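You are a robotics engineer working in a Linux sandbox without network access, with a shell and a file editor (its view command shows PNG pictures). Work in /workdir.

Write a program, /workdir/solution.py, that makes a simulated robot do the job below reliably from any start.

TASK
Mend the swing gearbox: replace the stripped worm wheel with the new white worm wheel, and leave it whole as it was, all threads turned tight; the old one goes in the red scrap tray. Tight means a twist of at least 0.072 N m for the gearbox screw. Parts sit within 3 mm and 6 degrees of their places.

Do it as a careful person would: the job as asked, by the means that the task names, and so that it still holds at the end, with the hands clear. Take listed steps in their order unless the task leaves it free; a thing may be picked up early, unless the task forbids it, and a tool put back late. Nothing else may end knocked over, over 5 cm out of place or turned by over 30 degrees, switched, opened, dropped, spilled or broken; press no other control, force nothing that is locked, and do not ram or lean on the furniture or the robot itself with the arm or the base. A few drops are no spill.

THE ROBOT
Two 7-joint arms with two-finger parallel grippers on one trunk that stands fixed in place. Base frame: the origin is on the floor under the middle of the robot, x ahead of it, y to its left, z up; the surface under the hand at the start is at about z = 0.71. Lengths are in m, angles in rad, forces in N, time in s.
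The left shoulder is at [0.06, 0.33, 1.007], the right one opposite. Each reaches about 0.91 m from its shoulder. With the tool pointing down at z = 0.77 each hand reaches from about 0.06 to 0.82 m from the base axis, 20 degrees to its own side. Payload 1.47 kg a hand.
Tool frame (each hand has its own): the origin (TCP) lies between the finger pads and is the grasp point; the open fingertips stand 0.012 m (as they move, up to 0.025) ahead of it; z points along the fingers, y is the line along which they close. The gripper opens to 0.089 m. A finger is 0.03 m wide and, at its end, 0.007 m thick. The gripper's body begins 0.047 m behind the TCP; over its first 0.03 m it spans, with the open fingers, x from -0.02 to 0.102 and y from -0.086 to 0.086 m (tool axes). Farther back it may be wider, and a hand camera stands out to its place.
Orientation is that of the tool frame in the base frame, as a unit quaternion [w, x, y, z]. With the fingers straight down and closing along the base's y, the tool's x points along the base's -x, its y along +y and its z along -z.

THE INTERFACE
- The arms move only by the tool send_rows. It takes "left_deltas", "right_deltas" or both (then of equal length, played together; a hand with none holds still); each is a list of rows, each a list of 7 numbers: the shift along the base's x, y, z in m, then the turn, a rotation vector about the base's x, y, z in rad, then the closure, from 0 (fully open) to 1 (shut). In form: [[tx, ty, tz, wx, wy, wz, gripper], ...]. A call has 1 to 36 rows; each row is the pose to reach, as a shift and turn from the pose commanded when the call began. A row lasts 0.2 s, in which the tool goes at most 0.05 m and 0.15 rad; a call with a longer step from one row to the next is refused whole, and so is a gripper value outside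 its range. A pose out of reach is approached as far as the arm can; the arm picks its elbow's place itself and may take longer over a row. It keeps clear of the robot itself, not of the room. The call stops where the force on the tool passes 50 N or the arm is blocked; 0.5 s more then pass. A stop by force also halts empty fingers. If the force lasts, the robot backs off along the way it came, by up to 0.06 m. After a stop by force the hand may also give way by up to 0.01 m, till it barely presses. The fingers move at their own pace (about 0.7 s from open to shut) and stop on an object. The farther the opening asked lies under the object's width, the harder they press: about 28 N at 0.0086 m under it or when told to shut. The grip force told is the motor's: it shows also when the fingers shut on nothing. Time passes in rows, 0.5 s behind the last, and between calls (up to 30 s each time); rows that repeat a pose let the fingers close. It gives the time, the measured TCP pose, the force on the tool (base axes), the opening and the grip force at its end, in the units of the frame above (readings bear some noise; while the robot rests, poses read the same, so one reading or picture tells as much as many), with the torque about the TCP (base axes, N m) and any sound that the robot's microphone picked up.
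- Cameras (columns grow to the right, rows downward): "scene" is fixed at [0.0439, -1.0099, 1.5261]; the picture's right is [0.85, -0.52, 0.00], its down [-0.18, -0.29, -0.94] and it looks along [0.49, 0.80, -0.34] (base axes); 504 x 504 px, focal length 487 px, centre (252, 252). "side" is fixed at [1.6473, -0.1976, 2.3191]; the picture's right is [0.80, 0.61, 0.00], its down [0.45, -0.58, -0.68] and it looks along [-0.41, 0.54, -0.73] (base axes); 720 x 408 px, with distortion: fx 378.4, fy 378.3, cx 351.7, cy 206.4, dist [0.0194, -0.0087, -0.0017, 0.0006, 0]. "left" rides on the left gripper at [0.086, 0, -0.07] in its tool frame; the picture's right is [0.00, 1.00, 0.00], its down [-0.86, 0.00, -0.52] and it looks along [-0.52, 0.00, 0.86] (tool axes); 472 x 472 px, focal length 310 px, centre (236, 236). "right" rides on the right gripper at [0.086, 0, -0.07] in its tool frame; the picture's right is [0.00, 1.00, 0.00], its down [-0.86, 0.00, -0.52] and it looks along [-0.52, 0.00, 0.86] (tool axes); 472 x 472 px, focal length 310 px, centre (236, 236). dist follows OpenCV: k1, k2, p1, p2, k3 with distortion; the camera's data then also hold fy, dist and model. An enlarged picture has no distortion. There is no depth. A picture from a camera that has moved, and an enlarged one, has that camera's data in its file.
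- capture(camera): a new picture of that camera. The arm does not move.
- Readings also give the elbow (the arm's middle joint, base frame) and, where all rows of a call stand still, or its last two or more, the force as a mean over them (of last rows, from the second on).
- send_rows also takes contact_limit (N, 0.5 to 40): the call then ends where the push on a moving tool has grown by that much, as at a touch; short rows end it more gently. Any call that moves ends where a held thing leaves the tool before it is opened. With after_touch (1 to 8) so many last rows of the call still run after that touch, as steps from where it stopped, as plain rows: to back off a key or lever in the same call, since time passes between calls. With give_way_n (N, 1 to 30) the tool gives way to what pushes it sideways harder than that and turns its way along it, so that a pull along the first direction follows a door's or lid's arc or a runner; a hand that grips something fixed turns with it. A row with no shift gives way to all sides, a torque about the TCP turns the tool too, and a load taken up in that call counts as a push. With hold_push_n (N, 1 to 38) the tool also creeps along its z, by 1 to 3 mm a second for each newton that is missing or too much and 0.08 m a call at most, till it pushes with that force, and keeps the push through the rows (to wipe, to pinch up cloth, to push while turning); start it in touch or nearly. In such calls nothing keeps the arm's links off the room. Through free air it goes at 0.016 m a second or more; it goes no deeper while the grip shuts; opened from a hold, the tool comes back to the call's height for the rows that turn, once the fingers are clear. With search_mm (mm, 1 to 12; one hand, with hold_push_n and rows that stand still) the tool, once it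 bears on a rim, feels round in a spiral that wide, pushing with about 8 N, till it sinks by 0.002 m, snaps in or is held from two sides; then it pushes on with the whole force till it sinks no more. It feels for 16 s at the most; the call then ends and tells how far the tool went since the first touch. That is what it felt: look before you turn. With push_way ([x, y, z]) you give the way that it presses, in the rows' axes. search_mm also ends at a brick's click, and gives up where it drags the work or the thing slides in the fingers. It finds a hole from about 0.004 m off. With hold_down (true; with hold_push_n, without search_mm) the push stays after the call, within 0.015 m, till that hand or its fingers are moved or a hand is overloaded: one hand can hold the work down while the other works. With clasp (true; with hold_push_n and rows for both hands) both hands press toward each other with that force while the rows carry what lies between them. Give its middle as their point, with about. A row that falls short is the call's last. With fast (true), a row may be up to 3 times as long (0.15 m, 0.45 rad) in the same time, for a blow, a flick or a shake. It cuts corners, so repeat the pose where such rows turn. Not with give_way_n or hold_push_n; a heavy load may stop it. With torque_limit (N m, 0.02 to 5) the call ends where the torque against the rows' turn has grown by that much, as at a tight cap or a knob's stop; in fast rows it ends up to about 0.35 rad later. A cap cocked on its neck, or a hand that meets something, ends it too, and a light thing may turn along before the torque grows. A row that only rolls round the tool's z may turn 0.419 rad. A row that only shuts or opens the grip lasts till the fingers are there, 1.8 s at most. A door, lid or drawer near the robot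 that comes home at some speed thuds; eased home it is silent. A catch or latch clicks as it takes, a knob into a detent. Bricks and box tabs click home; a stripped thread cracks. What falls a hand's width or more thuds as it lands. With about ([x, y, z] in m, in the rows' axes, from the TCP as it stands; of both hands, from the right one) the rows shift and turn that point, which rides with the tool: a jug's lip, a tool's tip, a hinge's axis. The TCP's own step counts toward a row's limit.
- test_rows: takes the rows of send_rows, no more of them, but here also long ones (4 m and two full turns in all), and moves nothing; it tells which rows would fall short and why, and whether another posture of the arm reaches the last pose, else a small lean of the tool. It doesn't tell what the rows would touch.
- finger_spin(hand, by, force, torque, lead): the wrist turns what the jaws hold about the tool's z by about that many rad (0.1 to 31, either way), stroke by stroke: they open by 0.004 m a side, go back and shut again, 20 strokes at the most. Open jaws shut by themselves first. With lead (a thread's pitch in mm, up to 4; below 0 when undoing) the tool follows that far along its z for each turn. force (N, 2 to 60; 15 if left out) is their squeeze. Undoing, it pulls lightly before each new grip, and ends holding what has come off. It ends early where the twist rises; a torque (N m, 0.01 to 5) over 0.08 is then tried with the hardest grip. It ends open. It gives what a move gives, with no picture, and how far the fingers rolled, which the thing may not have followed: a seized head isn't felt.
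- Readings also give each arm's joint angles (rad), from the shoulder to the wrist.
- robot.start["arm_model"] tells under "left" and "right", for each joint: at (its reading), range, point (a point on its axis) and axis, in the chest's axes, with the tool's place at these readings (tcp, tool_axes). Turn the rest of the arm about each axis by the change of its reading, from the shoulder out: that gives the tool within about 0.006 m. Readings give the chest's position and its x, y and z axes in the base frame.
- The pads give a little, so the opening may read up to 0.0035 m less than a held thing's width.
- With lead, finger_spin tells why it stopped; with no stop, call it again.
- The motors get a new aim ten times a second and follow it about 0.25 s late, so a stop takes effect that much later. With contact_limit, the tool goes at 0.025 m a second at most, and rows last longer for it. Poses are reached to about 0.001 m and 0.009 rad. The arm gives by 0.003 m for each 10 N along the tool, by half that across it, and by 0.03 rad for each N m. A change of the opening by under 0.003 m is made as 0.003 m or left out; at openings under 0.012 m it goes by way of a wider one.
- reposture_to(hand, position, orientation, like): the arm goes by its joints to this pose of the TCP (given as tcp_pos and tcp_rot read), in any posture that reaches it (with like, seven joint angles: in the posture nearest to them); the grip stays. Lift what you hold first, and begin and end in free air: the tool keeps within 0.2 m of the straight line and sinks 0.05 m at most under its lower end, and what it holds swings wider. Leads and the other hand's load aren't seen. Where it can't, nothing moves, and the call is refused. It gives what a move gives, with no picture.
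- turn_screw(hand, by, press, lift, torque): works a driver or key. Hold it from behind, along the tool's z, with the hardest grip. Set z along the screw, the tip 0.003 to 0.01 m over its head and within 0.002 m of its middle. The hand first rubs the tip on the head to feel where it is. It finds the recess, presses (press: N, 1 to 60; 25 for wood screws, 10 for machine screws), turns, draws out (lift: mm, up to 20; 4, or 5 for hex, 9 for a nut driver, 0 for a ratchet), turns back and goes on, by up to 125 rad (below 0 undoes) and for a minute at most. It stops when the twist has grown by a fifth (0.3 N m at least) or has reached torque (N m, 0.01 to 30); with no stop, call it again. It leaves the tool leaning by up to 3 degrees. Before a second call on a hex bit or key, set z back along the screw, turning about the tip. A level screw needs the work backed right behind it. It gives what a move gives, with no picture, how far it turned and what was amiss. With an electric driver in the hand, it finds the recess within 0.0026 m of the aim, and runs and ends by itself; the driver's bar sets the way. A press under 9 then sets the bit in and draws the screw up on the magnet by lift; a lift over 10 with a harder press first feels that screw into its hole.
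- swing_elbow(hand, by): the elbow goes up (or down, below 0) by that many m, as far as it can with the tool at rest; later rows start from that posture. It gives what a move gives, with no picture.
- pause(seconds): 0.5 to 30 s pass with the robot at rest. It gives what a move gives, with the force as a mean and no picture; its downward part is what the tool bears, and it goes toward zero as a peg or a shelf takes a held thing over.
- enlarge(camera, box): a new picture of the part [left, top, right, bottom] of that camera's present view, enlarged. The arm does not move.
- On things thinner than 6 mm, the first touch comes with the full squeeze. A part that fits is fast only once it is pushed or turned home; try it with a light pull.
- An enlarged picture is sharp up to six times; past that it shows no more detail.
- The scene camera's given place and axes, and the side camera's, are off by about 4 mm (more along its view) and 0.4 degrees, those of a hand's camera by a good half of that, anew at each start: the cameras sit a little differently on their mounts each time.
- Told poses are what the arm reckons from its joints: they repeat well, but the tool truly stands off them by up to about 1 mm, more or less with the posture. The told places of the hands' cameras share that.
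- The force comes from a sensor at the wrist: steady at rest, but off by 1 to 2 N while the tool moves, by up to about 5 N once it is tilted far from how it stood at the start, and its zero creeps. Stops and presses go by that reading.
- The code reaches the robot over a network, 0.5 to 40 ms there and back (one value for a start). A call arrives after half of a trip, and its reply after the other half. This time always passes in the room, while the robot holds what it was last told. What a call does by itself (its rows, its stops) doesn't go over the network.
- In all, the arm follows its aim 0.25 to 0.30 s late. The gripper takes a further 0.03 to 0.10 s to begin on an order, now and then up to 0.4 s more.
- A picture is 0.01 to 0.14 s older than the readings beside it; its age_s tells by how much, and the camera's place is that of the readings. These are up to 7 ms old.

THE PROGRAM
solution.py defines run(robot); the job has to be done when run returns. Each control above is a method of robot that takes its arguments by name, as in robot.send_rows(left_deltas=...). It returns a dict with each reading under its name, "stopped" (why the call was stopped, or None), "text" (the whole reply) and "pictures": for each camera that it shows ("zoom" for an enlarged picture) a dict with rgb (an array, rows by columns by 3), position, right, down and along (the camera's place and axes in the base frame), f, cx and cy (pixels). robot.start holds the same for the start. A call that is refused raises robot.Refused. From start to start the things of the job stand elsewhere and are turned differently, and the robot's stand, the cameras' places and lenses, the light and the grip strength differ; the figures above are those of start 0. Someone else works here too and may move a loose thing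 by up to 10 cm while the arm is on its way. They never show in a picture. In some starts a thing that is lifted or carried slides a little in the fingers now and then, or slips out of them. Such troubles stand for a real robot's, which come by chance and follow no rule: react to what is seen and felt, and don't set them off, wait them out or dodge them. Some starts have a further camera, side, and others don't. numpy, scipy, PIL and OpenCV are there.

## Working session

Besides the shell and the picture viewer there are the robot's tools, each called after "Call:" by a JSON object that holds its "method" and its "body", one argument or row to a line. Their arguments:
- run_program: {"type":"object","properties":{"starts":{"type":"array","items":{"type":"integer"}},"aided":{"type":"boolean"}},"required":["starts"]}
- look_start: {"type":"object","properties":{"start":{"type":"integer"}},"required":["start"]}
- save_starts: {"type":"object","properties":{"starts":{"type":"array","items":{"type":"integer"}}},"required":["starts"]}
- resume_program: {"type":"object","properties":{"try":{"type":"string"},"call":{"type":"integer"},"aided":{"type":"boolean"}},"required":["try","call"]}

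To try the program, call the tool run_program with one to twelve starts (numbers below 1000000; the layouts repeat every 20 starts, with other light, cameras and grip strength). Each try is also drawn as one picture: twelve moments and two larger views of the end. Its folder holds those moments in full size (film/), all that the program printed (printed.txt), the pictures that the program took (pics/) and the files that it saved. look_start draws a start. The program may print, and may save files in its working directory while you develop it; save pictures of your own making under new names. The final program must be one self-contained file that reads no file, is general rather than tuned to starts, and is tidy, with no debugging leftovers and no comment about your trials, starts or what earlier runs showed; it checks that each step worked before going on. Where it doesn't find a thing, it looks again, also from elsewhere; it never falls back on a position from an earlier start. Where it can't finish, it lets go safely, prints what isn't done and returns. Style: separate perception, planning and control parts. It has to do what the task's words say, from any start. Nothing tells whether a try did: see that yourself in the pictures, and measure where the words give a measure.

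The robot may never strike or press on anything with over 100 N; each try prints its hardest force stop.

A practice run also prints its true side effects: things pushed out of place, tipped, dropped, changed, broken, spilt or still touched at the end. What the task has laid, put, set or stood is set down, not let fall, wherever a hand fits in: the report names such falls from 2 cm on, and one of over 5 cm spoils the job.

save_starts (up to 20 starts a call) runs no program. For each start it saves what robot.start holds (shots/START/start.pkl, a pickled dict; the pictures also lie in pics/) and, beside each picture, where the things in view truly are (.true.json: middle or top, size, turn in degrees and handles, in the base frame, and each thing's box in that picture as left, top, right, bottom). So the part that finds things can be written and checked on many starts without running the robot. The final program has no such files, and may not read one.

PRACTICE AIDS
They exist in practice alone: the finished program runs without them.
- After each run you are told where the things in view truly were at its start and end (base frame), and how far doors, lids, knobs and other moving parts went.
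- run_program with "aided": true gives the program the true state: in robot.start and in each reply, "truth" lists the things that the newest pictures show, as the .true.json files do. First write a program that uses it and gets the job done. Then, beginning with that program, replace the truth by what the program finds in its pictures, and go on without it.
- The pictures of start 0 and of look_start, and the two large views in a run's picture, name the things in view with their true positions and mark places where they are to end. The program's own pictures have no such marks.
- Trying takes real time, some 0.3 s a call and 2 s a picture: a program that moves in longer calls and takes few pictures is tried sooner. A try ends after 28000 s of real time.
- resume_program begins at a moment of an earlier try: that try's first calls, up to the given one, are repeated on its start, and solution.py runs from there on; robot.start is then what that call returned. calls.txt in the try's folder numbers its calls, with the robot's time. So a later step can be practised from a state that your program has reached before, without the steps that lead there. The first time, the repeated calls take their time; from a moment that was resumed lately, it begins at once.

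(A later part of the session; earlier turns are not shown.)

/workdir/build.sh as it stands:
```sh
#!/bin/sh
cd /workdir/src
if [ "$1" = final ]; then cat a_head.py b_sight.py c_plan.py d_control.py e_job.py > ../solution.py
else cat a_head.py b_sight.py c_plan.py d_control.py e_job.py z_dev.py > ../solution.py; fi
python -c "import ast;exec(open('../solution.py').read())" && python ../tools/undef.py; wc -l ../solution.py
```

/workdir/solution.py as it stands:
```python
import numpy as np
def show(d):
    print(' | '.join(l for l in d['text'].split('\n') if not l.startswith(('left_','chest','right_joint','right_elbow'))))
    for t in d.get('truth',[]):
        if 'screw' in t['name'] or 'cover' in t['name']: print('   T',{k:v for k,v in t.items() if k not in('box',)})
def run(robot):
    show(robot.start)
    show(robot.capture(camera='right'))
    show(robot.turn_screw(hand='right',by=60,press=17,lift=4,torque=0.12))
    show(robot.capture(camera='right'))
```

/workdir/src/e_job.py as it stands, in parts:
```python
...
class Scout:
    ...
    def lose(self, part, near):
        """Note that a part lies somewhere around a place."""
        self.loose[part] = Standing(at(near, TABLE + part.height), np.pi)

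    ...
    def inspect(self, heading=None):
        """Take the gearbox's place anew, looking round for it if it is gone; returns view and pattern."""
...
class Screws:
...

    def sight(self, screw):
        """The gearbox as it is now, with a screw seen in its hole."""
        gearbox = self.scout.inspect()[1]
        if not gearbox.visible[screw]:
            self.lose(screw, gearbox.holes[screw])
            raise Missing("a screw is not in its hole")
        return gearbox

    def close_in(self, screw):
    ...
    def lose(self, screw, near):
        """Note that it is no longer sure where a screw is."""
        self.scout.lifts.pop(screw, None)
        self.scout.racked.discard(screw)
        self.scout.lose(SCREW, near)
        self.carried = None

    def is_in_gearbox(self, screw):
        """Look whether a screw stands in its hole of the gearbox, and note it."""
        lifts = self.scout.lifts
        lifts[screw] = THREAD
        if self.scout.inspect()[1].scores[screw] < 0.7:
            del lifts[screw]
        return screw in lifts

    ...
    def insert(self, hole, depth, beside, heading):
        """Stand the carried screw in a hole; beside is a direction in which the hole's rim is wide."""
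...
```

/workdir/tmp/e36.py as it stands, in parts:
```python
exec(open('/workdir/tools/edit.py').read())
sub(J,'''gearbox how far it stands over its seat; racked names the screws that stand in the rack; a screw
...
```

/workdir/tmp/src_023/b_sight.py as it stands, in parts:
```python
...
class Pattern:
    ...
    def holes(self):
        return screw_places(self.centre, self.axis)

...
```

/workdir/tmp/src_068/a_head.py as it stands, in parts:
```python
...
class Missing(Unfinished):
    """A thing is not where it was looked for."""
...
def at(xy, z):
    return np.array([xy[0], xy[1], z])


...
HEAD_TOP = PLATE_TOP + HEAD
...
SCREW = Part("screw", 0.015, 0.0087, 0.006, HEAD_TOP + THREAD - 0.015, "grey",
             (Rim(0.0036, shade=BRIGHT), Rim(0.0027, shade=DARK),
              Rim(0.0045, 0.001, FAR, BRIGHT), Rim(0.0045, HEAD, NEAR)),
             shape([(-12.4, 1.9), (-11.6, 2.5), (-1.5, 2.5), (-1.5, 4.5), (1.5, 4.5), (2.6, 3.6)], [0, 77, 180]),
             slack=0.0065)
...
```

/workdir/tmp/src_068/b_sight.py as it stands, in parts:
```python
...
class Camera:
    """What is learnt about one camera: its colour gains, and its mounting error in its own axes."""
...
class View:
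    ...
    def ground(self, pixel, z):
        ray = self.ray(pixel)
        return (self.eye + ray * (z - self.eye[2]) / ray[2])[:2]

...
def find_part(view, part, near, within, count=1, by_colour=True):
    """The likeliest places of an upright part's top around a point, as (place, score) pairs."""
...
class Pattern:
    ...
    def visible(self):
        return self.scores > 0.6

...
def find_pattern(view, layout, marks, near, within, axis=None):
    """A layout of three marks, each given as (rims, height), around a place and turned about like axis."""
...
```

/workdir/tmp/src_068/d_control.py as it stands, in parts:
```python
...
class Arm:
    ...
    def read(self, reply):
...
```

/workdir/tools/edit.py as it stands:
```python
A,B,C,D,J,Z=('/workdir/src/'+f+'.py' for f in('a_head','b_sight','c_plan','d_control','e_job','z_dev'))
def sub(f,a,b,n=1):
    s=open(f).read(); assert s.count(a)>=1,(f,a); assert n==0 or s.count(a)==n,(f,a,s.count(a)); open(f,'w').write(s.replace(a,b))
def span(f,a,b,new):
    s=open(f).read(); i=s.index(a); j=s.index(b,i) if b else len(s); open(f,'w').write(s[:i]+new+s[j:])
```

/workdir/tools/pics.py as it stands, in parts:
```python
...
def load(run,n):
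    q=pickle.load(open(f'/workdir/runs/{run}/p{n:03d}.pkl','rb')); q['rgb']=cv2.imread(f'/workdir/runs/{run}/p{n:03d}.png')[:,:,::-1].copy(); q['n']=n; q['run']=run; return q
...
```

Call:
{"method": "resume_program", "body": {
  "try": "068_start1016",
  "call": 717,
  "aided": true
}}

```text
start 1016: the program ran to its end; ended at 1441 s after 3 calls; force stops 0; side effects: gear driver is still touched; picture: runs/069_start1016/film.png
truly, at the start (base frame, m): pedestal fan motor middle [0.57, -0.002, 0.766], turned -84.0 degrees; white worm wheel middle [0.661, -0.153, 0.736], turned 6.0 degrees; black gearbox cover middle [0.576, -0.052, 0.788], turned -84.0 degrees; gearbox screw middle [0.542, -0.026, 0.773], turned -84.0 degrees; gearbox screw middle [0.548, -0.085, 0.773], turned -84.0 degrees; gearbox screw middle [0.61, -0.079, 0.773], turned -84.0 degrees; cream pull knob middle [0.576, -0.052, 0.823], turned -84.0 degrees; gear scrap top [0.619, 0.181, 0.714], turned -88.0 degrees; blue screwdriver middle [0.567, -0.24, 0.733], turned -90.0 degrees; gear board middle [0.615, -0.24, 0.721], turned -90.0 degrees; red scrap tray middle [0.619, 0.181, 0.722], turned -88.0 degrees
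truly, at the end (base frame, m): pedestal fan motor middle [0.568, -0.005, 0.766], turned -84.0 degrees; white worm wheel middle [0.574, -0.055, 0.772], turned -55.0 degrees; black gearbox cover middle [0.573, -0.055, 0.788], turned -84.0 degrees; gearbox screw middle [0.54, -0.028, 0.774], turned -100.0 degrees; gearbox screw middle [0.546, -0.088, 0.773], turned 79.0 degrees; gearbox screw middle [0.608, -0.081, 0.773], turned -3.0 degrees; cream pull knob middle [0.397, -0.141, 0.723], turned -84.0 degrees; stripped worm wheel middle [0.618, 0.184, 0.732], turned -57.0 degrees; gear scrap top [0.619, 0.181, 0.714], turned -88.0 degrees; blue screwdriver middle [0.541, -0.041, 0.879], turned 30.0 degrees; gearbox leaflet middle [0.806, 0.002, 0.844], turned -90.0 degrees; gear board middle [0.615, -0.24, 0.721], turned -90.0 degrees; red scrap tray middle [0.619, 0.181, 0.722], turned -88.0 degrees
truly, parts that move: red side cutters handle turns from 0 (shut) to 38 (open) degrees: -0 at the start, -0 to -0 on the way, -0 at the end; orange side cutters handle turns from 0 (shut) to 38 (open) degrees: 0 at the start, 0 to 0 on the way, 0 at the end
 screw', 'centre': [0.54, -0.028, 0.774], 'size': [0.009, 0.009, 0.015], 'yaw': 50.0, 'tilt': 0, 'foot_top_z': [0.767, 0.782]}
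   T {'name': 'gearbox screw', 'centre': [0.546, -0.088, 0.773], 'size': [0.009, 0.009, 0.015], 'yaw': 79.0, 'tilt': 0, 'foot_top_z': [0.766, 0.781]}
   T {'name': 'gearbox screw', 'centre': [0.608, -0.081, 0.773], 'size': [0.009, 0.009, 0.015], 'yaw': -3.0, 'tilt': 0, 'foot_top_z': [0.766, 0.781]}
   T {'name': 'blue screwdriver', 'centre': [0.536, -0.024, 0.891], 'size': [0.204, 0.034, 0.031], 'yaw': 114.0, 'tilt': 87, 'foot_top_z': [0.789, 0.994], 'handles': [[0.538, -0.028, 0.948]]}
time_s: 1440.9 | right_tcp_pos: [0.5389, -0.0411, 0.9563] | right_tcp_rot: [-0.005, 0.949, -0.315, 0.01] | right_ft_force: [0.5, 0.1, 0.5] | right_torque: [-0.11, 0.1, 0.0] | right_opening: 0.0337 | right_grip_force: 28.3 | turned: 6.178 | stopped: the bit has left its recess
   T {'name': 'black gearbox cover', 'centre': [0.573, -0.055, 0.788], 'size': [0.078, 0.076, 0.031], 'yaw': -84.0, 'tilt': 0, 'foot_top_z': [0.773, 0.804]}
   T {'name': 'gearbox screw', 'centre': [0.54, -0.028, 0.774], 'size': [0.009, 0.009, 0.015], 'yaw': -100.0, 'tilt': 0, 'foot_top_z': [0.766, 0.781]}
   T {'name': 'gearbox screw', 'centre': [0.546, -0.088, 0.773], 'size': [0.009, 0.009, 0.015], 'yaw': 79.0, 'tilt': 0, 'foot_top_z': [0.766, 0.781]}
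   T {'name': 'gearbox screw', 'centre': [0.608, -0.081, 0.773], 'size': [0.009, 0.009, 0.015], 'yaw': -3.0, 'tilt': 0, 'foot_top_z': [0.766, 0.781]}
   T {'name': 'blue screwdriver', 'centre': [0.541, -0.041, 0.879], 'size': [0.204, 0.034, 0.031], 'yaw': 30.0, 'tilt': 89, 'foot_top_z': [0.776, 0.981], 'handles': [[0.539, -0.041, 0.935]]}
taken
   T {'name': 'black gearbox cover', 'centre': [0.573, -0.055, 0.788], 'size': [0.078, 0.076, 0.031], 'yaw': -84.0, 'tilt': 0, 'foot_top_z': [0.773, 0.804]}
   T {'name': 'gearbox screw', 'centre': [0.54, -0.028, 0.774], 'size': [0.009, 0.009, 0.015], 'yaw': -100.0, 'tilt': 0, 'foot_top_z': [0.766, 0.781]}
   T {'name': 'gearbox screw', 'centre': [0.546, -0.088, 0.773], 'size': [0.009, 0.009, 0.015], 'yaw': 79.0, 'tilt': 0, 'foot_top_z': [0.766, 0.781]}
   T {'name': 'gearbox screw', 'centre': [0.608, -0.081, 0.773], 'size': [0.009, 0.009, 0.015], 'yaw': -3.0, 'tilt': 0, 'foot_top_z': [0.766, 0.781]}
   T {'name': 'blue screwdriver', 'centre': [0.541, -0.041, 0.879], 'size': [0.204, 0.034, 0.031], 'yaw': 30.0, 'tilt': 89, 'foot_top_z': [0.776, 0.981], 'handles': [[0.539, -0.041, 0.935]]}
```

```bash
cd /workdir && cat > tmp/e37.py <<'E'
exec(open('/workdir/tools/edit.py').read())
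sub(J,'''    def sight(self, screw):
        """The gearbox as it is now, with a screw seen in its hole."""
        gearbox = self.scout.inspect()[1]
        if not gearbox.visible[screw]:
            self.lose(screw, gearbox.holes[screw])
            raise Missing("a screw is not in its hole")
        return gearbox
''','''    def head_score(self, screw):
        """Look at the gearbox; tells how well a screw's head shows over its hole, in which it may lean."""
        view, gearbox = self.scout.inspect()
        head = at(gearbox.holes[screw], HEAD_TOP + self.scout.lifts[screw])
        return max(gearbox.scores[screw], find_part(view, SCREW, head, 0.0055, by_colour=False)[0][1])

    def sight(self, screw):
        """The gearbox as it is now, with a screw seen in its hole."""
        if self.head_score(screw) < 0.6:
            self.lose(screw, self.scout.gearbox.holes[screw])
            raise Missing("a screw is not in its hole")
        return self.scout.gearbox
''')
sub(J,'''        if self.scout.inspect()[1].scores[screw] < 0.7:
''','''        if self.head_score(screw) < 0.7:
''')
E
python tmp/e37.py && ./build.sh final && cat > tmp/y3.py <<'E'
# scores of the wider head search on empty holes and on screws, over all gearbox pictures of a run
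import sys, json, cv2, glob, numpy as np
from multiprocessing import Pool
sys.path.insert(0,'/workdir')
import solution as S
def pic(f):
    j=json.load(open(f[:-4]+'.json')); j['rgb']=cv2.imread(f)[:,:,::-1].copy(); return j
def one(run):
    cam=S.Camera(pic(f'{run}/pics/000_right.png'))
    fs=sorted(glob.glob(f'{run}/pics/*_zoom.png'),key=lambda f:int(f.split('/')[-1].split('_')[0]))
    last=pic(fs[-1]); v=cam.view(last)
    ref=S.find_pattern(v,S.SCREW_LAYOUT,[(S.SCREW.rims,S.HEAD_TOP)]*3,v.ground(np.array([236,236]),S.PLATE_TOP),0.012,None)
    out=[]
    for f in fs:
        j=json.load(open(f[:-4]+'.json'))
        if np.linalg.norm(np.subtract(j['position'],last['position']))>0.015 or np.dot(j['right'],last['right'])<0.98: continue
        v=cam.view(pic(f))
        for k in range(3):
            out.append((float(S.find_part(v,S.SCREW,S.at(ref.holes[k],S.HEAD_TOP+S.THREAD),0.0055,by_colour=False)[0][1]),f,k))
    return out
if __name__=='__main__':
    r=sum(Pool(4).map(one,sorted(glob.glob('runs/068_start*'))),[])
    s=np.array([x[0] for x in r]); print(len(s)); print(np.histogram(s,np.arange(0,1.4,0.1)))
    for x in sorted(r):
        if 0.45<x[0]<0.8: print(x)
E
python tmp/y3.py
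```

```text
undefined [] unused []
2396 ../solution.py
1059
(array([  0,   2,  55, 185, 150,   4,   0,   0,   4,  83, 260, 248,  65]), array([0. , 0.1, 0.2, 0.3, 0.4, 0.5, 0.6, 0.7, 0.8, 0.9, 1. , 1.1, 1.2,
       1.3]))
(0.4510888159275055, 'runs/068_start1012/pics/208_zoom.png', 0)
(0.45632702112197876, 'runs/068_start1012/pics/294_zoom.png', 1)
(0.4586558938026428, 'runs/068_start1015/pics/177_zoom.png', 0)
(0.4594080448150635, 'runs/068_start1017/pics/187_zoom.png', 0)
(0.4604684114456177, 'runs/068_start1015/pics/455_zoom.png', 1)
(0.46226727962493896, 'runs/068_start1015/pics/201_zoom.png', 0)
(0.4784542918205261, 'runs/068_start1012/pics/264_zoom.png', 1)
(0.48342692852020264, 'runs/068_start1012/pics/477_zoom.png', 1)
(0.5034780502319336, 'runs/068_start1022/pics/254_zoom.png', 1)
(0.5045011639595032, 'runs/068_start1015/pics/257_zoom.png', 1)
(0.5050917863845825, 'runs/068_start1022/pics/285_zoom.png', 1)
(0.5183823704719543, 'runs/068_start1015/pics/288_zoom.png', 1)
```

Call:
{"method": "run_program", "body": {
  "starts": [1016,1024,1025,1026,1027,1028,1029,1030,1031,1032,1033,1034]
}}

```text
start 1016: the program ran to its end; ended at 1441 s after 681 calls; force stops 0; side effects: none; picture: runs/070_start1016/film.png
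truly, at the start (base frame, m): pedestal fan motor middle [0.57, -0.002, 0.766], turned -84.0 degrees; white worm wheel middle [0.661, -0.153, 0.736], turned 6.0 degrees; black gearbox cover middle [0.576, -0.052, 0.788], turned -84.0 degrees; gearbox screw middle [0.542, -0.026, 0.773], turned -84.0 degrees; gearbox screw middle [0.548, -0.085, 0.773], turned -84.0 degrees; gearbox screw middle [0.61, -0.079, 0.773], turned -84.0 degrees; cream pull knob middle [0.576, -0.052, 0.823], turned -84.0 degrees; gear scrap top [0.619, 0.181, 0.714], turned -88.0 degrees; blue screwdriver middle [0.567, -0.24, 0.733], turned -90.0 degrees; gear board middle [0.615, -0.24, 0.721], turned -90.0 degrees; red scrap tray middle [0.619, 0.181, 0.722], turned -88.0 degrees
truly, at the end (base frame, m): pedestal fan motor middle [0.571, -0.003, 0.766], turned -83.0 degrees; white worm wheel middle [0.577, -0.053, 0.772], turned -54.0 degrees; black gearbox cover middle [0.577, -0.053, 0.788], turned -82.0 degrees; gearbox screw middle [0.542, -0.027, 0.773], turned -142.0 degrees; gearbox screw middle [0.549, -0.086, 0.773], turned -53.0 degrees; gearbox screw middle [0.611, -0.079, 0.773], turned -139.0 degrees; cream pull knob middle [0.577, -0.053, 0.823], turned -82.0 degrees; stripped worm wheel middle [0.619, 0.185, 0.732], turned -57.0 degrees; gear scrap top [0.619, 0.181, 0.714], turned -88.0 degrees; blue screwdriver middle [0.566, -0.239, 0.734], turned -91.0 degrees; gear board middle [0.616, -0.24, 0.721], turned -90.0 degrees
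truly, parts that move: red side cutters handle turns from 0 (shut) to 38 (open) degrees: -0 at the start, -0 to -0 on the way, -0 at the end
The gearbox is mended.

start 1024: the program ran to its end; ended at 1398 s after 657 calls; force stops 0; side effects: none; picture: runs/070_start1024/film.png
truly, at the start (base frame, m): pedestal fan motor middle [0.469, -0.052, 0.766], turned -97.0 degrees; white worm wheel middle [0.53, -0.282, 0.736], turned -29.0 degrees; black gearbox cover middle [0.464, -0.101, 0.788], turned -97.0 degrees; gearbox screw middle [0.436, -0.068, 0.773], turned -97.0 degrees; gearbox screw middle [0.429, -0.128, 0.773], turned -97.0 degrees; gearbox screw middle [0.491, -0.135, 0.773], turned -97.0 degrees; cream pull knob middle [0.464, -0.101, 0.823], turned -97.0 degrees; gear scrap top [0.523, 0.143, 0.714], turned -90.0 degrees; blue screwdriver middle [0.467, -0.29, 0.733], turned -90.0 degrees; gear board middle [0.515, -0.29, 0.721], turned -90.0 degrees; red scrap tray middle [0.523, 0.143, 0.722], turned -90.0 degrees; gearbox leaflet middle [0.706, -0.048, 0.844], turned -90.0 degrees
truly, at the end (base frame, m): pedestal fan motor middle [0.467, -0.053, 0.766], turned -97.0 degrees; white worm wheel middle [0.461, -0.102, 0.772], turned -91.0 degrees; black gearbox cover middle [0.461, -0.103, 0.788], turned -97.0 degrees; gearbox screw middle [0.434, -0.069, 0.773], turned -180.0 degrees; gearbox screw middle [0.426, -0.128, 0.773], turned -86.0 degrees; gearbox screw middle [0.488, -0.136, 0.773], turned -170.0 degrees; cream pull knob middle [0.461, -0.102, 0.823], turned -97.0 degrees; stripped worm wheel middle [0.522, 0.141, 0.732], turned -80.0 degrees; gear scrap top [0.523, 0.143, 0.714], turned -90.0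 degrees; blue screwdriver middle [0.468, -0.289, 0.733], turned -91.0 degrees; gear board middle [0.515, -0.29, 0.721], turned -90.0 degrees; copper wire middle [0.63, 0.383, 0.718]; wire spool middle [0.35, 0.844, 0.785], turned -90.0 degrees
truly, parts that move: red side cutters handle turns from 0 (shut) to 38 (open) degrees: -0 at the start, -0 to -0 on the way, -0 at the end
The gearbox is mended.

start 1025: the program ran to its end; ended at 1510 s after 717 calls; force stops 0; side effects: none; picture: runs/070_start1025/film.png
truly, at the start (base frame, m): pedestal fan motor middle [0.538, 0.051, 0.766], turned -95.0 degrees; white worm wheel middle [0.61, -0.142, 0.736], turned -1.0 degrees; black gearbox cover middle [0.534, 0.001, 0.788], turned -95.0 degrees; gearbox screw middle [0.506, 0.033, 0.773], turned -95.0 degrees; gearbox screw middle [0.5, -0.026, 0.773], turned -95.0 degrees; gearbox screw middle [0.562, -0.032, 0.773], turned -95.0 degrees; cream pull knob middle [0.534, 0.001, 0.823], turned -95.0 degrees; gear scrap top [0.624, 0.239, 0.714], turned -79.0 degrees; red scrap tray middle [0.624, 0.239, 0.722], turned -79.0 degrees; blue screwdriver middle [0.561, -0.203, 0.733], turned -92.0 degrees; gear board middle [0.609, -0.205, 0.721], turned -92.0 degrees; copper wire middle [0.73, 0.483, 0.718]; gearbox leaflet middle [0.806, 0.052, 0.844], turned -90.0 degrees
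truly, at the end (base frame, m): pedestal fan motor middle [0.538, 0.05, 0.766], turned -95.0 degrees; white worm wheel middle [0.534, 0.0, 0.772], turned -76.0 degrees; black gearbox cover middle [0.534, 0.0, 0.788], turned -94.0 degrees; gearbox screw middle [0.506, 0.032, 0.773], turned 176.0 degrees; gearbox screw middle [0.501, -0.027, 0.773], turned -86.0 degrees; gearbox screw middle [0.563, -0.032, 0.773], turned -173.0 degrees; cream pull knob middle [0.534, 0.0, 0.823], turned -94.0 degrees; stripped worm wheel middle [0.623, 0.243, 0.732], turned -71.0 degrees; gear scrap top [0.624, 0.239, 0.714], turned -79.0 degrees; blue screwdriver middle [0.558, -0.202, 0.73], turned -97.0 degrees
Trouble: what the right hand held has slipped from it.
The gearbox is mended.

start 1026: the program ran to its end; ended at 1761 s after 880 calls; force stops 0; side effects: none; picture: runs/070_start1026/film.png
truly, at the start (base frame, m): pedestal fan motor middle [0.503, -0.058, 0.766], turned -91.0 degrees; white worm wheel middle [0.524, -0.291, 0.736], turned 8.0 degrees; black gearbox cover middle [0.502, -0.108, 0.788], turned -91.0 degrees; gearbox screw middle [0.472, -0.077, 0.773], turned -91.0 degrees; gearbox screw middle [0.47, -0.137, 0.773], turned -91.0 degrees; gearbox screw middle [0.532, -0.138, 0.773], turned -91.0 degrees; cream pull knob middle [0.502, -0.108, 0.823], turned -91.0 degrees; gear scrap top [0.525, 0.121, 0.714], turned -87.0 degrees; red scrap tray middle [0.525, 0.121, 0.722], turned -87.0 degrees; blue screwdriver middle [0.467, -0.29, 0.733], turned -90.0 degrees; gear board middle [0.515, -0.29, 0.721], turned -90.0 degrees; gearbox leaflet middle [0.706, -0.048, 0.844], turned -90.0 degrees; copper wire middle [0.63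, 0.383, 0.718]
truly, at the end (base frame, m): pedestal fan motor middle [0.503, -0.058, 0.766], turned -91.0 degrees; white worm wheel middle [0.502, -0.108, 0.772], turned -43.0 degrees; black gearbox cover middle [0.501, -0.109, 0.788], turned -90.0 degrees; gearbox screw middle [0.471, -0.078, 0.773], turned 50.0 degrees; gearbox screw middle [0.47, -0.138, 0.773], turned -52.0 degrees; gearbox screw middle [0.532, -0.139, 0.773], turned -151.0 degrees; cream pull knob middle [0.502, -0.108, 0.823], turned -90.0 degrees; stripped worm wheel middle [0.527, 0.12, 0.732], turned -76.0 degrees; gear scrap top [0.525, 0.121, 0.714], turned -87.0 degrees; blue screwdriver middle [0.465, -0.29, 0.733], turned -91.0 degrees; gear board middle [0.515, -0.29, 0.721], turned -90.0 degrees; copper wire middle [0.63, 0.383, 0.718]; wire spool middle [0.35, 0.844, 0.785], turned -90.0 degrees
truly, parts that move: red side cutters handle turns from 0 (shut) to 38 (open) degrees: -0 at the start, -0 to -0 on the way, -0 at the end
Trouble: what the right hand held has slipped from it.
Trouble: a screw is not in the hand.
Trouble: a screw is not in its hole.
The gearbox is mended.

start 1027: the program ran to its end; ended at 1404 s after 651 calls; force stops 0; side effects: none; picture: runs/070_start1027/film.png
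truly, at the start (base frame, m): pedestal fan motor middle [0.499, 0.0, 0.766], turned -88.0 degrees; white worm wheel middle [0.616, -0.232, 0.736], turned -180.0 degrees; black gearbox cover middle [0.501, -0.05, 0.788], turned -88.0 degrees; gearbox screw middle [0.469, -0.022, 0.773], turned -88.0 degrees; gearbox screw middle [0.471, -0.082, 0.773], turned -88.0 degrees; gearbox screw middle [0.533, -0.079, 0.773], turned -88.0 degrees; cream pull knob middle [0.501, -0.05, 0.823], turned -88.0 degrees; gear scrap top [0.611, 0.193, 0.714], turned -81.0 degrees; blue screwdriver middle [0.567, -0.24, 0.733], turned -90.0 degrees; gear board middle [0.615, -0.24, 0.721], turned -90.0 degrees; red scrap tray middle [0.611, 0.193, 0.722], turned -81.0 degrees; gearbox leaflet middle [0.806, 0.002, 0.844], turned -90.0 degrees
truly, at the end (base frame, m): pedestal fan motor middle [0.497, -0.003, 0.766], turned -88.0 degrees; white worm wheel middle [0.499, -0.053, 0.772], turned 122.0 degrees; black gearbox cover middle [0.499, -0.053, 0.788], turned -88.0 degrees; gearbox screw middle [0.467, -0.024, 0.773], turned -176.0 degrees; gearbox screw middle [0.469, -0.084, 0.773], turned -67.0 degrees; gearbox screw middle [0.531, -0.081, 0.773], turned -149.0 degrees; cream pull knob middle [0.499, -0.053, 0.823], turned -88.0 degrees; stripped worm wheel middle [0.612, 0.193, 0.732], turned -62.0 degrees; gear scrap top [0.611, 0.193, 0.714], turned -81.0 degrees; blue screwdriver middle [0.569, -0.239, 0.733], turned -90.0 degrees; gear board middle [0.615, -0.24, 0.721], turned -90.0 degrees
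truly, parts that move: red side cutters handle turns from 0 (shut) to 38 (open) degrees: -0 at the start, -0 to -0 on the way, -0 at the end
The gearbox is mended.

start 1028: the program ran to its end; ended at 1447 s after 701 calls; force stops 0; side effects: none; picture: runs/070_start1028/film.png
truly, at the start (base frame, m): pedestal fan motor middle [0.462, -0.046, 0.766], turned -42.0 degrees; white worm wheel middle [0.529, -0.261, 0.736], turned 18.0 degrees; black gearbox cover middle [0.499, -0.08, 0.788], turned -42.0 degrees; gearbox screw middle [0.456, -0.083, 0.773], turned -42.0 degrees; gearbox screw middle [0.501, -0.123, 0.773], turned -42.0 degrees; gearbox screw middle [0.542, -0.077, 0.773], turned -42.0 degrees; cream pull knob middle [0.499, -0.08, 0.823], turned -42.0 degrees; gear scrap top [0.515, 0.133, 0.714], turned -90.0 degrees; blue screwdriver middle [0.464, -0.298, 0.733], turned -89.0 degrees; gear board middle [0.512, -0.296, 0.721], turned -89.0 degrees; gearbox leaflet middle [0.706, -0.048, 0.844], turned -90.0 degrees; red scrap tray middle [0.515, 0.133, 0.722], turned -90.0 degrees
truly, at the end (base frame, m): pedestal fan motor middle [0.461, -0.048, 0.766], turned -43.0 degrees; white worm wheel middle [0.497, -0.082, 0.772], turned 62.0 degrees; black gearbox cover middle [0.497, -0.083, 0.788], turned -43.0 degrees; gearbox screw middle [0.454, -0.084, 0.773], turned -58.0 degrees; gearbox screw middle [0.498, -0.125, 0.773], turned 36.0 degrees; gearbox screw middle [0.54, -0.08, 0.773], turned -64.0 degrees; cream pull knob middle [0.497, -0.082, 0.823], turned -43.0 degrees; stripped worm wheel middle [0.515, 0.133, 0.732], turned -26.0 degrees; gear scrap top [0.515, 0.133, 0.714], turned -90.0 degrees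; blue screwdriver middle [0.464, -0.297, 0.734], turned -91.0 degrees; gear board middle [0.512, -0.297, 0.721], turned -89.0 degrees; copper wire middle [0.63, 0.383, 0.718]; wire spool middle [0.35, 0.844, 0.785], turned -90.0 degrees
truly, parts that move: red side cutters handle turns from 0 (shut) to 38 (open) degrees: -0 at the start, -0 to -0 on the way, -0 at the end
Trouble: something is in the way of the white wheel.
Trouble: what the right hand held has slipped from it.
The gearbox is mended.

start 1029: the program ran to its end; ended at 1697 s after 852 calls; force stops 0; side effects: none; picture: runs/070_start1029/film.png
truly, at the start (base frame, m): pedestal fan motor middle [0.475, -0.043, 0.766], turned -94.0 degrees; white worm wheel middle [0.569, -0.257, 0.736], turned -99.0 degrees; black gearbox cover middle [0.472, -0.093, 0.788], turned -94.0 degrees; gearbox screw middle [0.443, -0.061, 0.773], turned -94.0 degrees; gearbox screw middle [0.439, -0.121, 0.773], turned -94.0 degrees; gearbox screw middle [0.501, -0.125, 0.773], turned -94.0 degrees; cream pull knob middle [0.472, -0.093, 0.823], turned -94.0 degrees; gear scrap top [0.568, 0.138, 0.714], turned -89.0 degrees; blue screwdriver middle [0.517, -0.29, 0.733], turned -90.0 degrees; red scrap tray middle [0.568, 0.138, 0.722], turned -89.0 degrees; gear board middle [0.565, -0.29, 0.721], turned -90.0 degrees
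truly, at the end (base frame, m): pedestal fan motor middle [0.475, -0.043, 0.766], turned -94.0 degrees; white worm wheel middle [0.471, -0.093, 0.772], turned -162.0 degrees; black gearbox cover middle [0.471, -0.093, 0.788], turned -94.0 degrees; gearbox screw middle [0.442, -0.061, 0.773], turned 180.0 degrees; gearbox screw middle [0.438, -0.121, 0.773], turned -87.0 degrees; gearbox screw middle [0.5, -0.125, 0.773], turned -163.0 degrees; cream pull knob middle [0.471, -0.093, 0.823], turned -93.0 degrees; stripped worm wheel middle [0.566, 0.139, 0.732], turned -84.0 degrees; gear scrap top [0.568, 0.138, 0.714], turned -89.0 degrees; blue screwdriver middle [0.517, -0.29, 0.733], turned -92.0 degrees; gear board middle [0.565, -0.29, 0.721], turned -90.0 degrees
truly, parts that move: red side cutters handle turns from 0 (shut) to 38 (open) degrees: -0 at the start, -0 to -0 on the way, -0 at the end
Trouble: the fingers did not find the collar.
Trouble: the knob does not go down to its seat.
Trouble: the knob does not go down to its seat.
The gearbox is mended.

start 1030: the program ran to its end; ended at 1360 s after 643 calls; force stops 0; side effects: none; picture: runs/070_start1030/film.png
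truly, at the start (base frame, m): pedestal fan motor middle [0.474, -0.006, 0.766], turned -92.0 degrees; white worm wheel middle [0.52, -0.265, 0.736], turned 132.0 degrees; black gearbox cover middle [0.472, -0.056, 0.788], turned -92.0 degrees; gearbox screw middle [0.442, -0.025, 0.773], turned -92.0 degrees; gearbox screw middle [0.44, -0.085, 0.773], turned -92.0 degrees; gearbox screw middle [0.502, -0.087, 0.773], turned -92.0 degrees; cream pull knob middle [0.472, -0.056, 0.823], turned -92.0 degrees; gear scrap top [0.518, 0.199, 0.714], turned -90.0 degrees; blue screwdriver middle [0.467, -0.24, 0.733], turned -90.0 degrees; gear board middle [0.515, -0.24, 0.721], turned -90.0 degrees; red scrap tray middle [0.518, 0.199, 0.722], turned -90.0 degrees; gearbox leaflet middle [0.706, 0.002, 0.844], turned -90.0 degrees; copper wire middle [0.63, 0.433, 0.718]
truly, at the end (base frame, m): pedestal fan motor middle [0.471, -0.008, 0.766], turned -92.0 degrees; white worm wheel middle [0.47, -0.059, 0.772], turned 72.0 degrees; black gearbox cover middle [0.47, -0.059, 0.788], turned -92.0 degrees; gearbox screw middle [0.44, -0.027, 0.773], turned -167.0 degrees; gearbox screw middle [0.438, -0.087, 0.773], turned -86.0 degrees; gearbox screw middle [0.5, -0.089, 0.773], turned -163.0 degrees; cream pull knob middle [0.47, -0.058, 0.823], turned -92.0 degrees; stripped worm wheel middle [0.518, 0.201, 0.732], turned -68.0 degrees; gear scrap top [0.518, 0.199, 0.714], turned -90.0 degrees; blue screwdriver middle [0.469, -0.24, 0.733], turned -90.0 degrees; gear board middle [0.515, -0.24, 0.721], turned -90.0 degrees; copper wire middle [0.63, 0.433, 0.718]; red scrap tray middle [0.518, 0.199, 0.722], turned -90.0 degrees
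truly, parts that move: red side cutters handle turns from 0 (shut) to 38 (open) degrees: -0 at the start, -0 to -0 on the way, -0 at the end
The gearbox is mended.

start 1031: the program ran to its end; ended at 1811 s after 907 calls; force stops 0; side effects: none; picture: runs/070_start1031/film.png
truly, at the start (base frame, m): pedestal fan motor middle [0.432, -0.104, 0.766], turned -136.0 degrees; white worm wheel middle [0.582, -0.362, 0.737], turned -90.0 degrees; black gearbox cover middle [0.396, -0.138, 0.788], turned -136.0 degrees; gearbox screw middle [0.396, -0.095, 0.773], turned -136.0 degrees; gearbox screw middle [0.353, -0.137, 0.773], turned -136.0 degrees; gearbox screw middle [0.396, -0.182, 0.773], turned -136.0 degrees; cream pull knob middle [0.396, -0.138, 0.823], turned -136.0 degrees; gear scrap top [0.514, 0.107, 0.714], turned -83.0 degrees; blue screwdriver middle [0.467, -0.34, 0.733], turned -90.0 degrees; red scrap tray middle [0.514, 0.107, 0.722], turned -83.0 degrees; gear board middle [0.515, -0.34, 0.721], turned -90.0 degrees; gearbox leaflet middle [0.706, -0.098, 0.844], turned -90.0 degrees
truly, at the end (base frame, m): pedestal fan motor middle [0.432, -0.103, 0.766], turned -137.0 degrees; white worm wheel middle [0.396, -0.138, 0.772], turned 89.0 degrees; black gearbox cover middle [0.396, -0.138, 0.788], turned -136.0 degrees; gearbox screw middle [0.396, -0.095, 0.773], turned -62.0 degrees; gearbox screw middle [0.353, -0.136, 0.773], turned -99.0 degrees; gearbox screw middle [0.395, -0.181, 0.773], turned -64.0 degrees; cream pull knob middle [0.396, -0.138, 0.823], turned -92.0 degrees; stripped worm wheel middle [0.513, 0.108, 0.732], turned -122.0 degrees; gear scrap top [0.514, 0.107, 0.714], turned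 -83.0 degrees; blue screwdriver middle [0.469, -0.34, 0.733], turned -90.0 degrees; gear board middle [0.516, -0.341, 0.721], turned -90.0 degrees; wire spool middle [0.35, 0.794, 0.785], turned -90.0 degrees; copper wire middle [0.63, 0.333, 0.718]
truly, parts that move: red side cutters handle turns from 0 (shut) to 38 (open) degrees: -0 at the start, -0 to -0 on the way, -0 at the end
Trouble: what the right hand held has slipped from it.
Trouble: what the right hand held has slipped from it.
Trouble: a screw is not in the hand.
Trouble: the fingers do not get at the fallen screw.
Trouble: what the right hand held has slipped from it.
The gearbox is mended.

start 1032: the program ran to its end; ended at 1408 s after 658 calls; force stops 0; side effects: none; picture: runs/070_start1032/film.png
truly, at the start (base frame, m): pedestal fan motor middle [0.61, -0.054, 0.766], turned -92.0 degrees; white worm wheel middle [0.667, -0.273, 0.736], turned 34.0 degrees; black gearbox cover middle [0.608, -0.104, 0.788], turned -93.0 degrees; gearbox screw middle [0.578, -0.073, 0.773], turned -92.0 degrees; gearbox screw middle [0.575, -0.133, 0.773], turned -92.0 degrees; cream pull knob middle [0.608, -0.104, 0.823], turned -92.0 degrees; gear scrap top [0.622, 0.143, 0.714], turned -85.0 degrees; red scrap tray middle [0.622, 0.143, 0.722], turned -85.0 degrees; blue screwdriver middle [0.562, -0.295, 0.733], turned -90.0 degrees; copper wire middle [0.73, 0.383, 0.718]; gear board middle [0.61, -0.296, 0.721], turned -90.0 degrees; gearbox leaflet middle [0.806, -0.048, 0.844], turned -90.0 degrees
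truly, at the end (base frame, m): pedestal fan motor middle [0.609, -0.055, 0.766], turned -93.0 degrees; white worm wheel middle [0.606, -0.105, 0.772], turned -24.0 degrees; black gearbox cover middle [0.605, -0.106, 0.788], turned -92.0 degrees; gearbox screw middle [0.577, -0.074, 0.773], turned -158.0 degrees; gearbox screw middle [0.573, -0.133, 0.773], turned -64.0 degrees; gearbox screw middle [0.635, -0.137, 0.773], turned -143.0 degrees; cream pull knob middle [0.606, -0.105, 0.823], turned -92.0 degrees; stripped worm wheel middle [0.624, 0.147, 0.732], turned -71.0 degrees; gear scrap top [0.622, 0.143, 0.714], turned -85.0 degrees; blue screwdriver middle [0.564, -0.293, 0.733], turned -91.0 degrees; gear board middle [0.61, -0.296, 0.721], turned -91.0 degrees
truly, parts that move: red side cutters handle turns from 0 (shut) to 38 (open) degrees: -0 at the start, -0 to -0 on the way, -0 at the end
The gearbox is mended.

start 1033: the program ran to its end; ended at 1458 s after 685 calls; force stops 0; side effects: none; picture: runs/070_start1033/film.png
truly, at the start (base frame, m): pedestal fan motor middle [0.446, 0.047, 0.766], turned -75.0 degrees; white worm wheel middle [0.572, -0.187, 0.737], turned -165.0 degrees; black gearbox cover middle [0.459, -0.002, 0.788], turned -75.0 degrees; gearbox screw middle [0.421, 0.019, 0.773], turned -75.0 degrees; gearbox screw middle [0.437, -0.038, 0.773], turned -75.0 degrees; gearbox screw middle [0.497, -0.023, 0.773], turned -75.0 degrees; cream pull knob middle [0.459, -0.002, 0.823], turned -75.0 degrees; gear scrap top [0.515, 0.23, 0.714], turned -90.0 degrees; blue screwdriver middle [0.467, -0.19, 0.733], turned -90.0 degrees; gear board middle [0.515, -0.19, 0.721], turned -90.0 degrees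; red scrap tray middle [0.515, 0.23, 0.722], turned -90.0 degrees; gearbox leaflet middle [0.706, 0.052, 0.844], turned -90.0 degrees
truly, at the end (base frame, m): pedestal fan motor middle [0.447, 0.046, 0.766], turned -75.0 degrees; white worm wheel middle [0.461, -0.002, 0.772], turned 150.0 degrees; black gearbox cover middle [0.461, -0.002, 0.788], turned -74.0 degrees; gearbox screw middle [0.423, 0.019, 0.773], turned -148.0 degrees; gearbox screw middle [0.438, -0.039, 0.773], turned -37.0 degrees; gearbox screw middle [0.498, -0.022, 0.773], turned -120.0 degrees; cream pull knob middle [0.46, -0.002, 0.823], turned -74.0 degrees; stripped worm wheel middle [0.514, 0.232, 0.732], turned -47.0 degrees; gear scrap top [0.515, 0.23, 0.714], turned -90.0 degrees; blue screwdriver middle [0.469, -0.19, 0.734], turned -91.0 degrees; red scrap tray middle [0.515, 0.23, 0.722], turned -90.0 degrees; gear board middle [0.517, -0.19, 0.721], turned -90.0 degrees; copper wire middle [0.63, 0.483, 0.718]
truly, parts that move: red side cutters handle turns from 0 (shut) to 38 (open) degrees: -0 at the start, -0 to -0 on the way, -0 at the end
Trouble: what the right hand held has slipped from it.
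The gearbox is mended.

start 1034: the program ran to its end; ended at 1384 s after 648 calls; force stops 0; side effects: none; picture: runs/070_start1034/film.png
truly, at the start (base frame, m): pedestal fan motor middle [0.465, -0.094, 0.766], turned -92.0 degrees; white worm wheel middle [0.574, -0.318, 0.736], turned 109.0 degrees; black gearbox cover middle [0.464, -0.144, 0.788], turned -92.0 degrees; gearbox screw middle [0.434, -0.113, 0.773], turned -92.0 degrees; gearbox screw middle [0.432, -0.173, 0.773], turned -92.0 degrees; gearbox screw middle [0.494, -0.175, 0.773], turned -92.0 degrees; cream pull knob middle [0.464, -0.144, 0.823], turned -92.0 degrees; gear scrap top [0.515, 0.109, 0.714], turned -95.0 degrees; blue screwdriver middle [0.467, -0.34, 0.733], turned -90.0 degrees; gear board middle [0.515, -0.34, 0.721], turned -90.0 degrees; red scrap tray middle [0.515, 0.109, 0.722], turned -95.0 degrees; gearbox leaflet middle [0.706, -0.098, 0.844], turned -90.0 degrees; copper wire middle [0.63, 0.333, 0.718]
truly, at the end (base frame, m): pedestal fan motor middle [0.464, -0.095, 0.766], turned -92.0 degrees; white worm wheel middle [0.462, -0.145, 0.772], turned 55.0 degrees; black gearbox cover middle [0.462, -0.145, 0.788], turned -93.0 degrees; gearbox screw middle [0.433, -0.114, 0.773], turned -170.0 degrees; gearbox screw middle [0.43, -0.174, 0.773], turned -54.0 degrees; gearbox screw middle [0.492, -0.176, 0.773], turned -143.0 degrees; cream pull knob middle [0.462, -0.145, 0.823], turned -92.0 degrees; stripped worm wheel middle [0.515, 0.11, 0.732], turned -79.0 degrees; gear scrap top [0.515, 0.109, 0.714], turned -95.0 degrees; blue screwdriver middle [0.468, -0.338, 0.733], turned -90.0 degrees; gear board middle [0.515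, -0.34, 0.721], turned -90.0 degrees; wire spool middle [0.35, 0.794, 0.785], turned -90.0 degrees; copper wire middle [0.63, 0.333, 0.718]
truly, parts that move: red side cutters handle turns from 0 (shut) to 38 (open) degrees: -0 at the start, -0 to -0 on the way, -0 at the end
The gearbox is mended.
```

```bash
cd /workdir && cp solution.py tmp/final_070.py && rm -rf tmp/src_070 && cp -r src tmp/src_070; F=""; for s in 1016 1024 1025 1026 1027 1028 1029 1030 1031 1032 1033 1034; do f=$(ls runs/070_start$s/pics | grep zoom.png | sort -n | tail -1); F="$F runs/070_start$s/pics/$f"; done; python tools/grid.py tmp/g3.png 4 330 $F; F=""; for s in 1016 1024 1025 1026 1027 1028 1029 1030 1031 1032 1033 1034; do f=$(ls runs/070_start$s/pics | grep right.png | sort -n | tail -1); F="$F runs/070_start$s/pics/$f"; done; python tools/grid.py tmp/g2.png 4 330 $F; sed -n 553,615p src/e_job.py; grep -n "def lies_like" -A8 src/b_sight.py
```

```text
    def put_on(self, part):
        """Bring the carried part to its seat on the spindle; the hand still holds it afterwards."""
        arm, scout = self.right, self.scout
        gearbox = scout.inspect()[1]
        heading = arm.heading
        if part in self.fits:
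            heading = nearest_heading("right", gearbox.centre, gearbox.axis + self.fits[part])
        arm.move(at(gearbox.centre, part.clear), heading)
        self.check_hold(part)
        arm.move(at(gearbox.centre, SPINDLE_TOP + 0.004 + part.hang), dwell=1)
        del scout.loose[part]
        self.carried = None
        seat = part.seat + arm.hang
        if part is COVER and arm.feel_down(seat + 0.008, 4, 0.002, borne=False):
            self.square_cover()
            arm.bear(at(-unit(gearbox.axis), 0), 1.5)
        if not arm.feel_down(seat + SNAP_WAY * (part is KNOB), 4, 0.0012 if part is COVER else 0.0025):
            self.lift_off(part)
            raise Unfinished(f"the {part.name} does not go down to its seat")

    def release(self, part):
        self.right.grip(part.open_gap)
        self.right.rise(CRUISE)

    def remove(self, part):
        self.fetch(self.right, part)
        self.park()

    def mount(self, part):
        self.fetch(self.right, part)
        self.put_on(part)
        self.release(part)

    def mount_cover(self):
        """Put the cover on; see that its holes lie over the threaded ones, and feel that it lies flat."""
        self.mount(COVER)
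        housing = self.scout.gearbox
        heading = work_heading(housing)
        seen = self.scout.sight_gearbox(housing.centre, housing.axis, 0.005, heading)[1]
        corners = laid_out(MOTOR_CORNERS, housing.centre, housing.axis)
        corner = at(min(corners, key=partial(stretch, "right")), PLATE_TOP)
        if (seen.count < 2 or abs(wrap(seen.axis - housing.axis)) > 0.025
                or self.right.feel_top(corner, nearest_heading("right", corner, housing.axis + np.pi / 2)) > 0.001):
            self.grasp_on_spindle(COVER, heading)
            self.lift_off(COVER)
            raise Unfinished("the cover does not sit true on the housing")

    def mount_knob(self):
        """Set the knob on the spindle, press on it till it snaps home, and try it with a light pull."""
        arm = self.right
        if KNOB in self.scout.loose:
            self.mount(KNOB)
        gearbox = self.scout.inspect()[1]
        arm.feel_top(at(gearbox.centre, KNOB.seat + KNOB.height), work_heading(gearbox))
        arm.press(40, "snap")
        self.grasp_on_spindle(KNOB, arm.heading)
        seated = arm.aim
        fast = not arm.draw_up(0.003, 3, 0.0007)
        arm.move(seated, steady=True)
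        self.release(KNOB)
        if not fast:
            raise Unfinished("the knob does not snap home")

355:    def lies_like(self, other):
356-        return length(self.butt - other.butt) < 0.018 and abs(wrap(self.direction - other.direction)) < 0.13
357-
358-
359-def find_handles(view, near, within):
360-    """The pairs of blue patches that may be the driver's handle, taken to lie flat, the likeliest first."""
361-    blue = patches(view, Grid(near, within + 0.1, 0.0007), DRIVER_AXIS, "blue", 1.5e-4, 3e-3)
362-    found = []
363-    for cap, neck in permutations(blue, 2):
```

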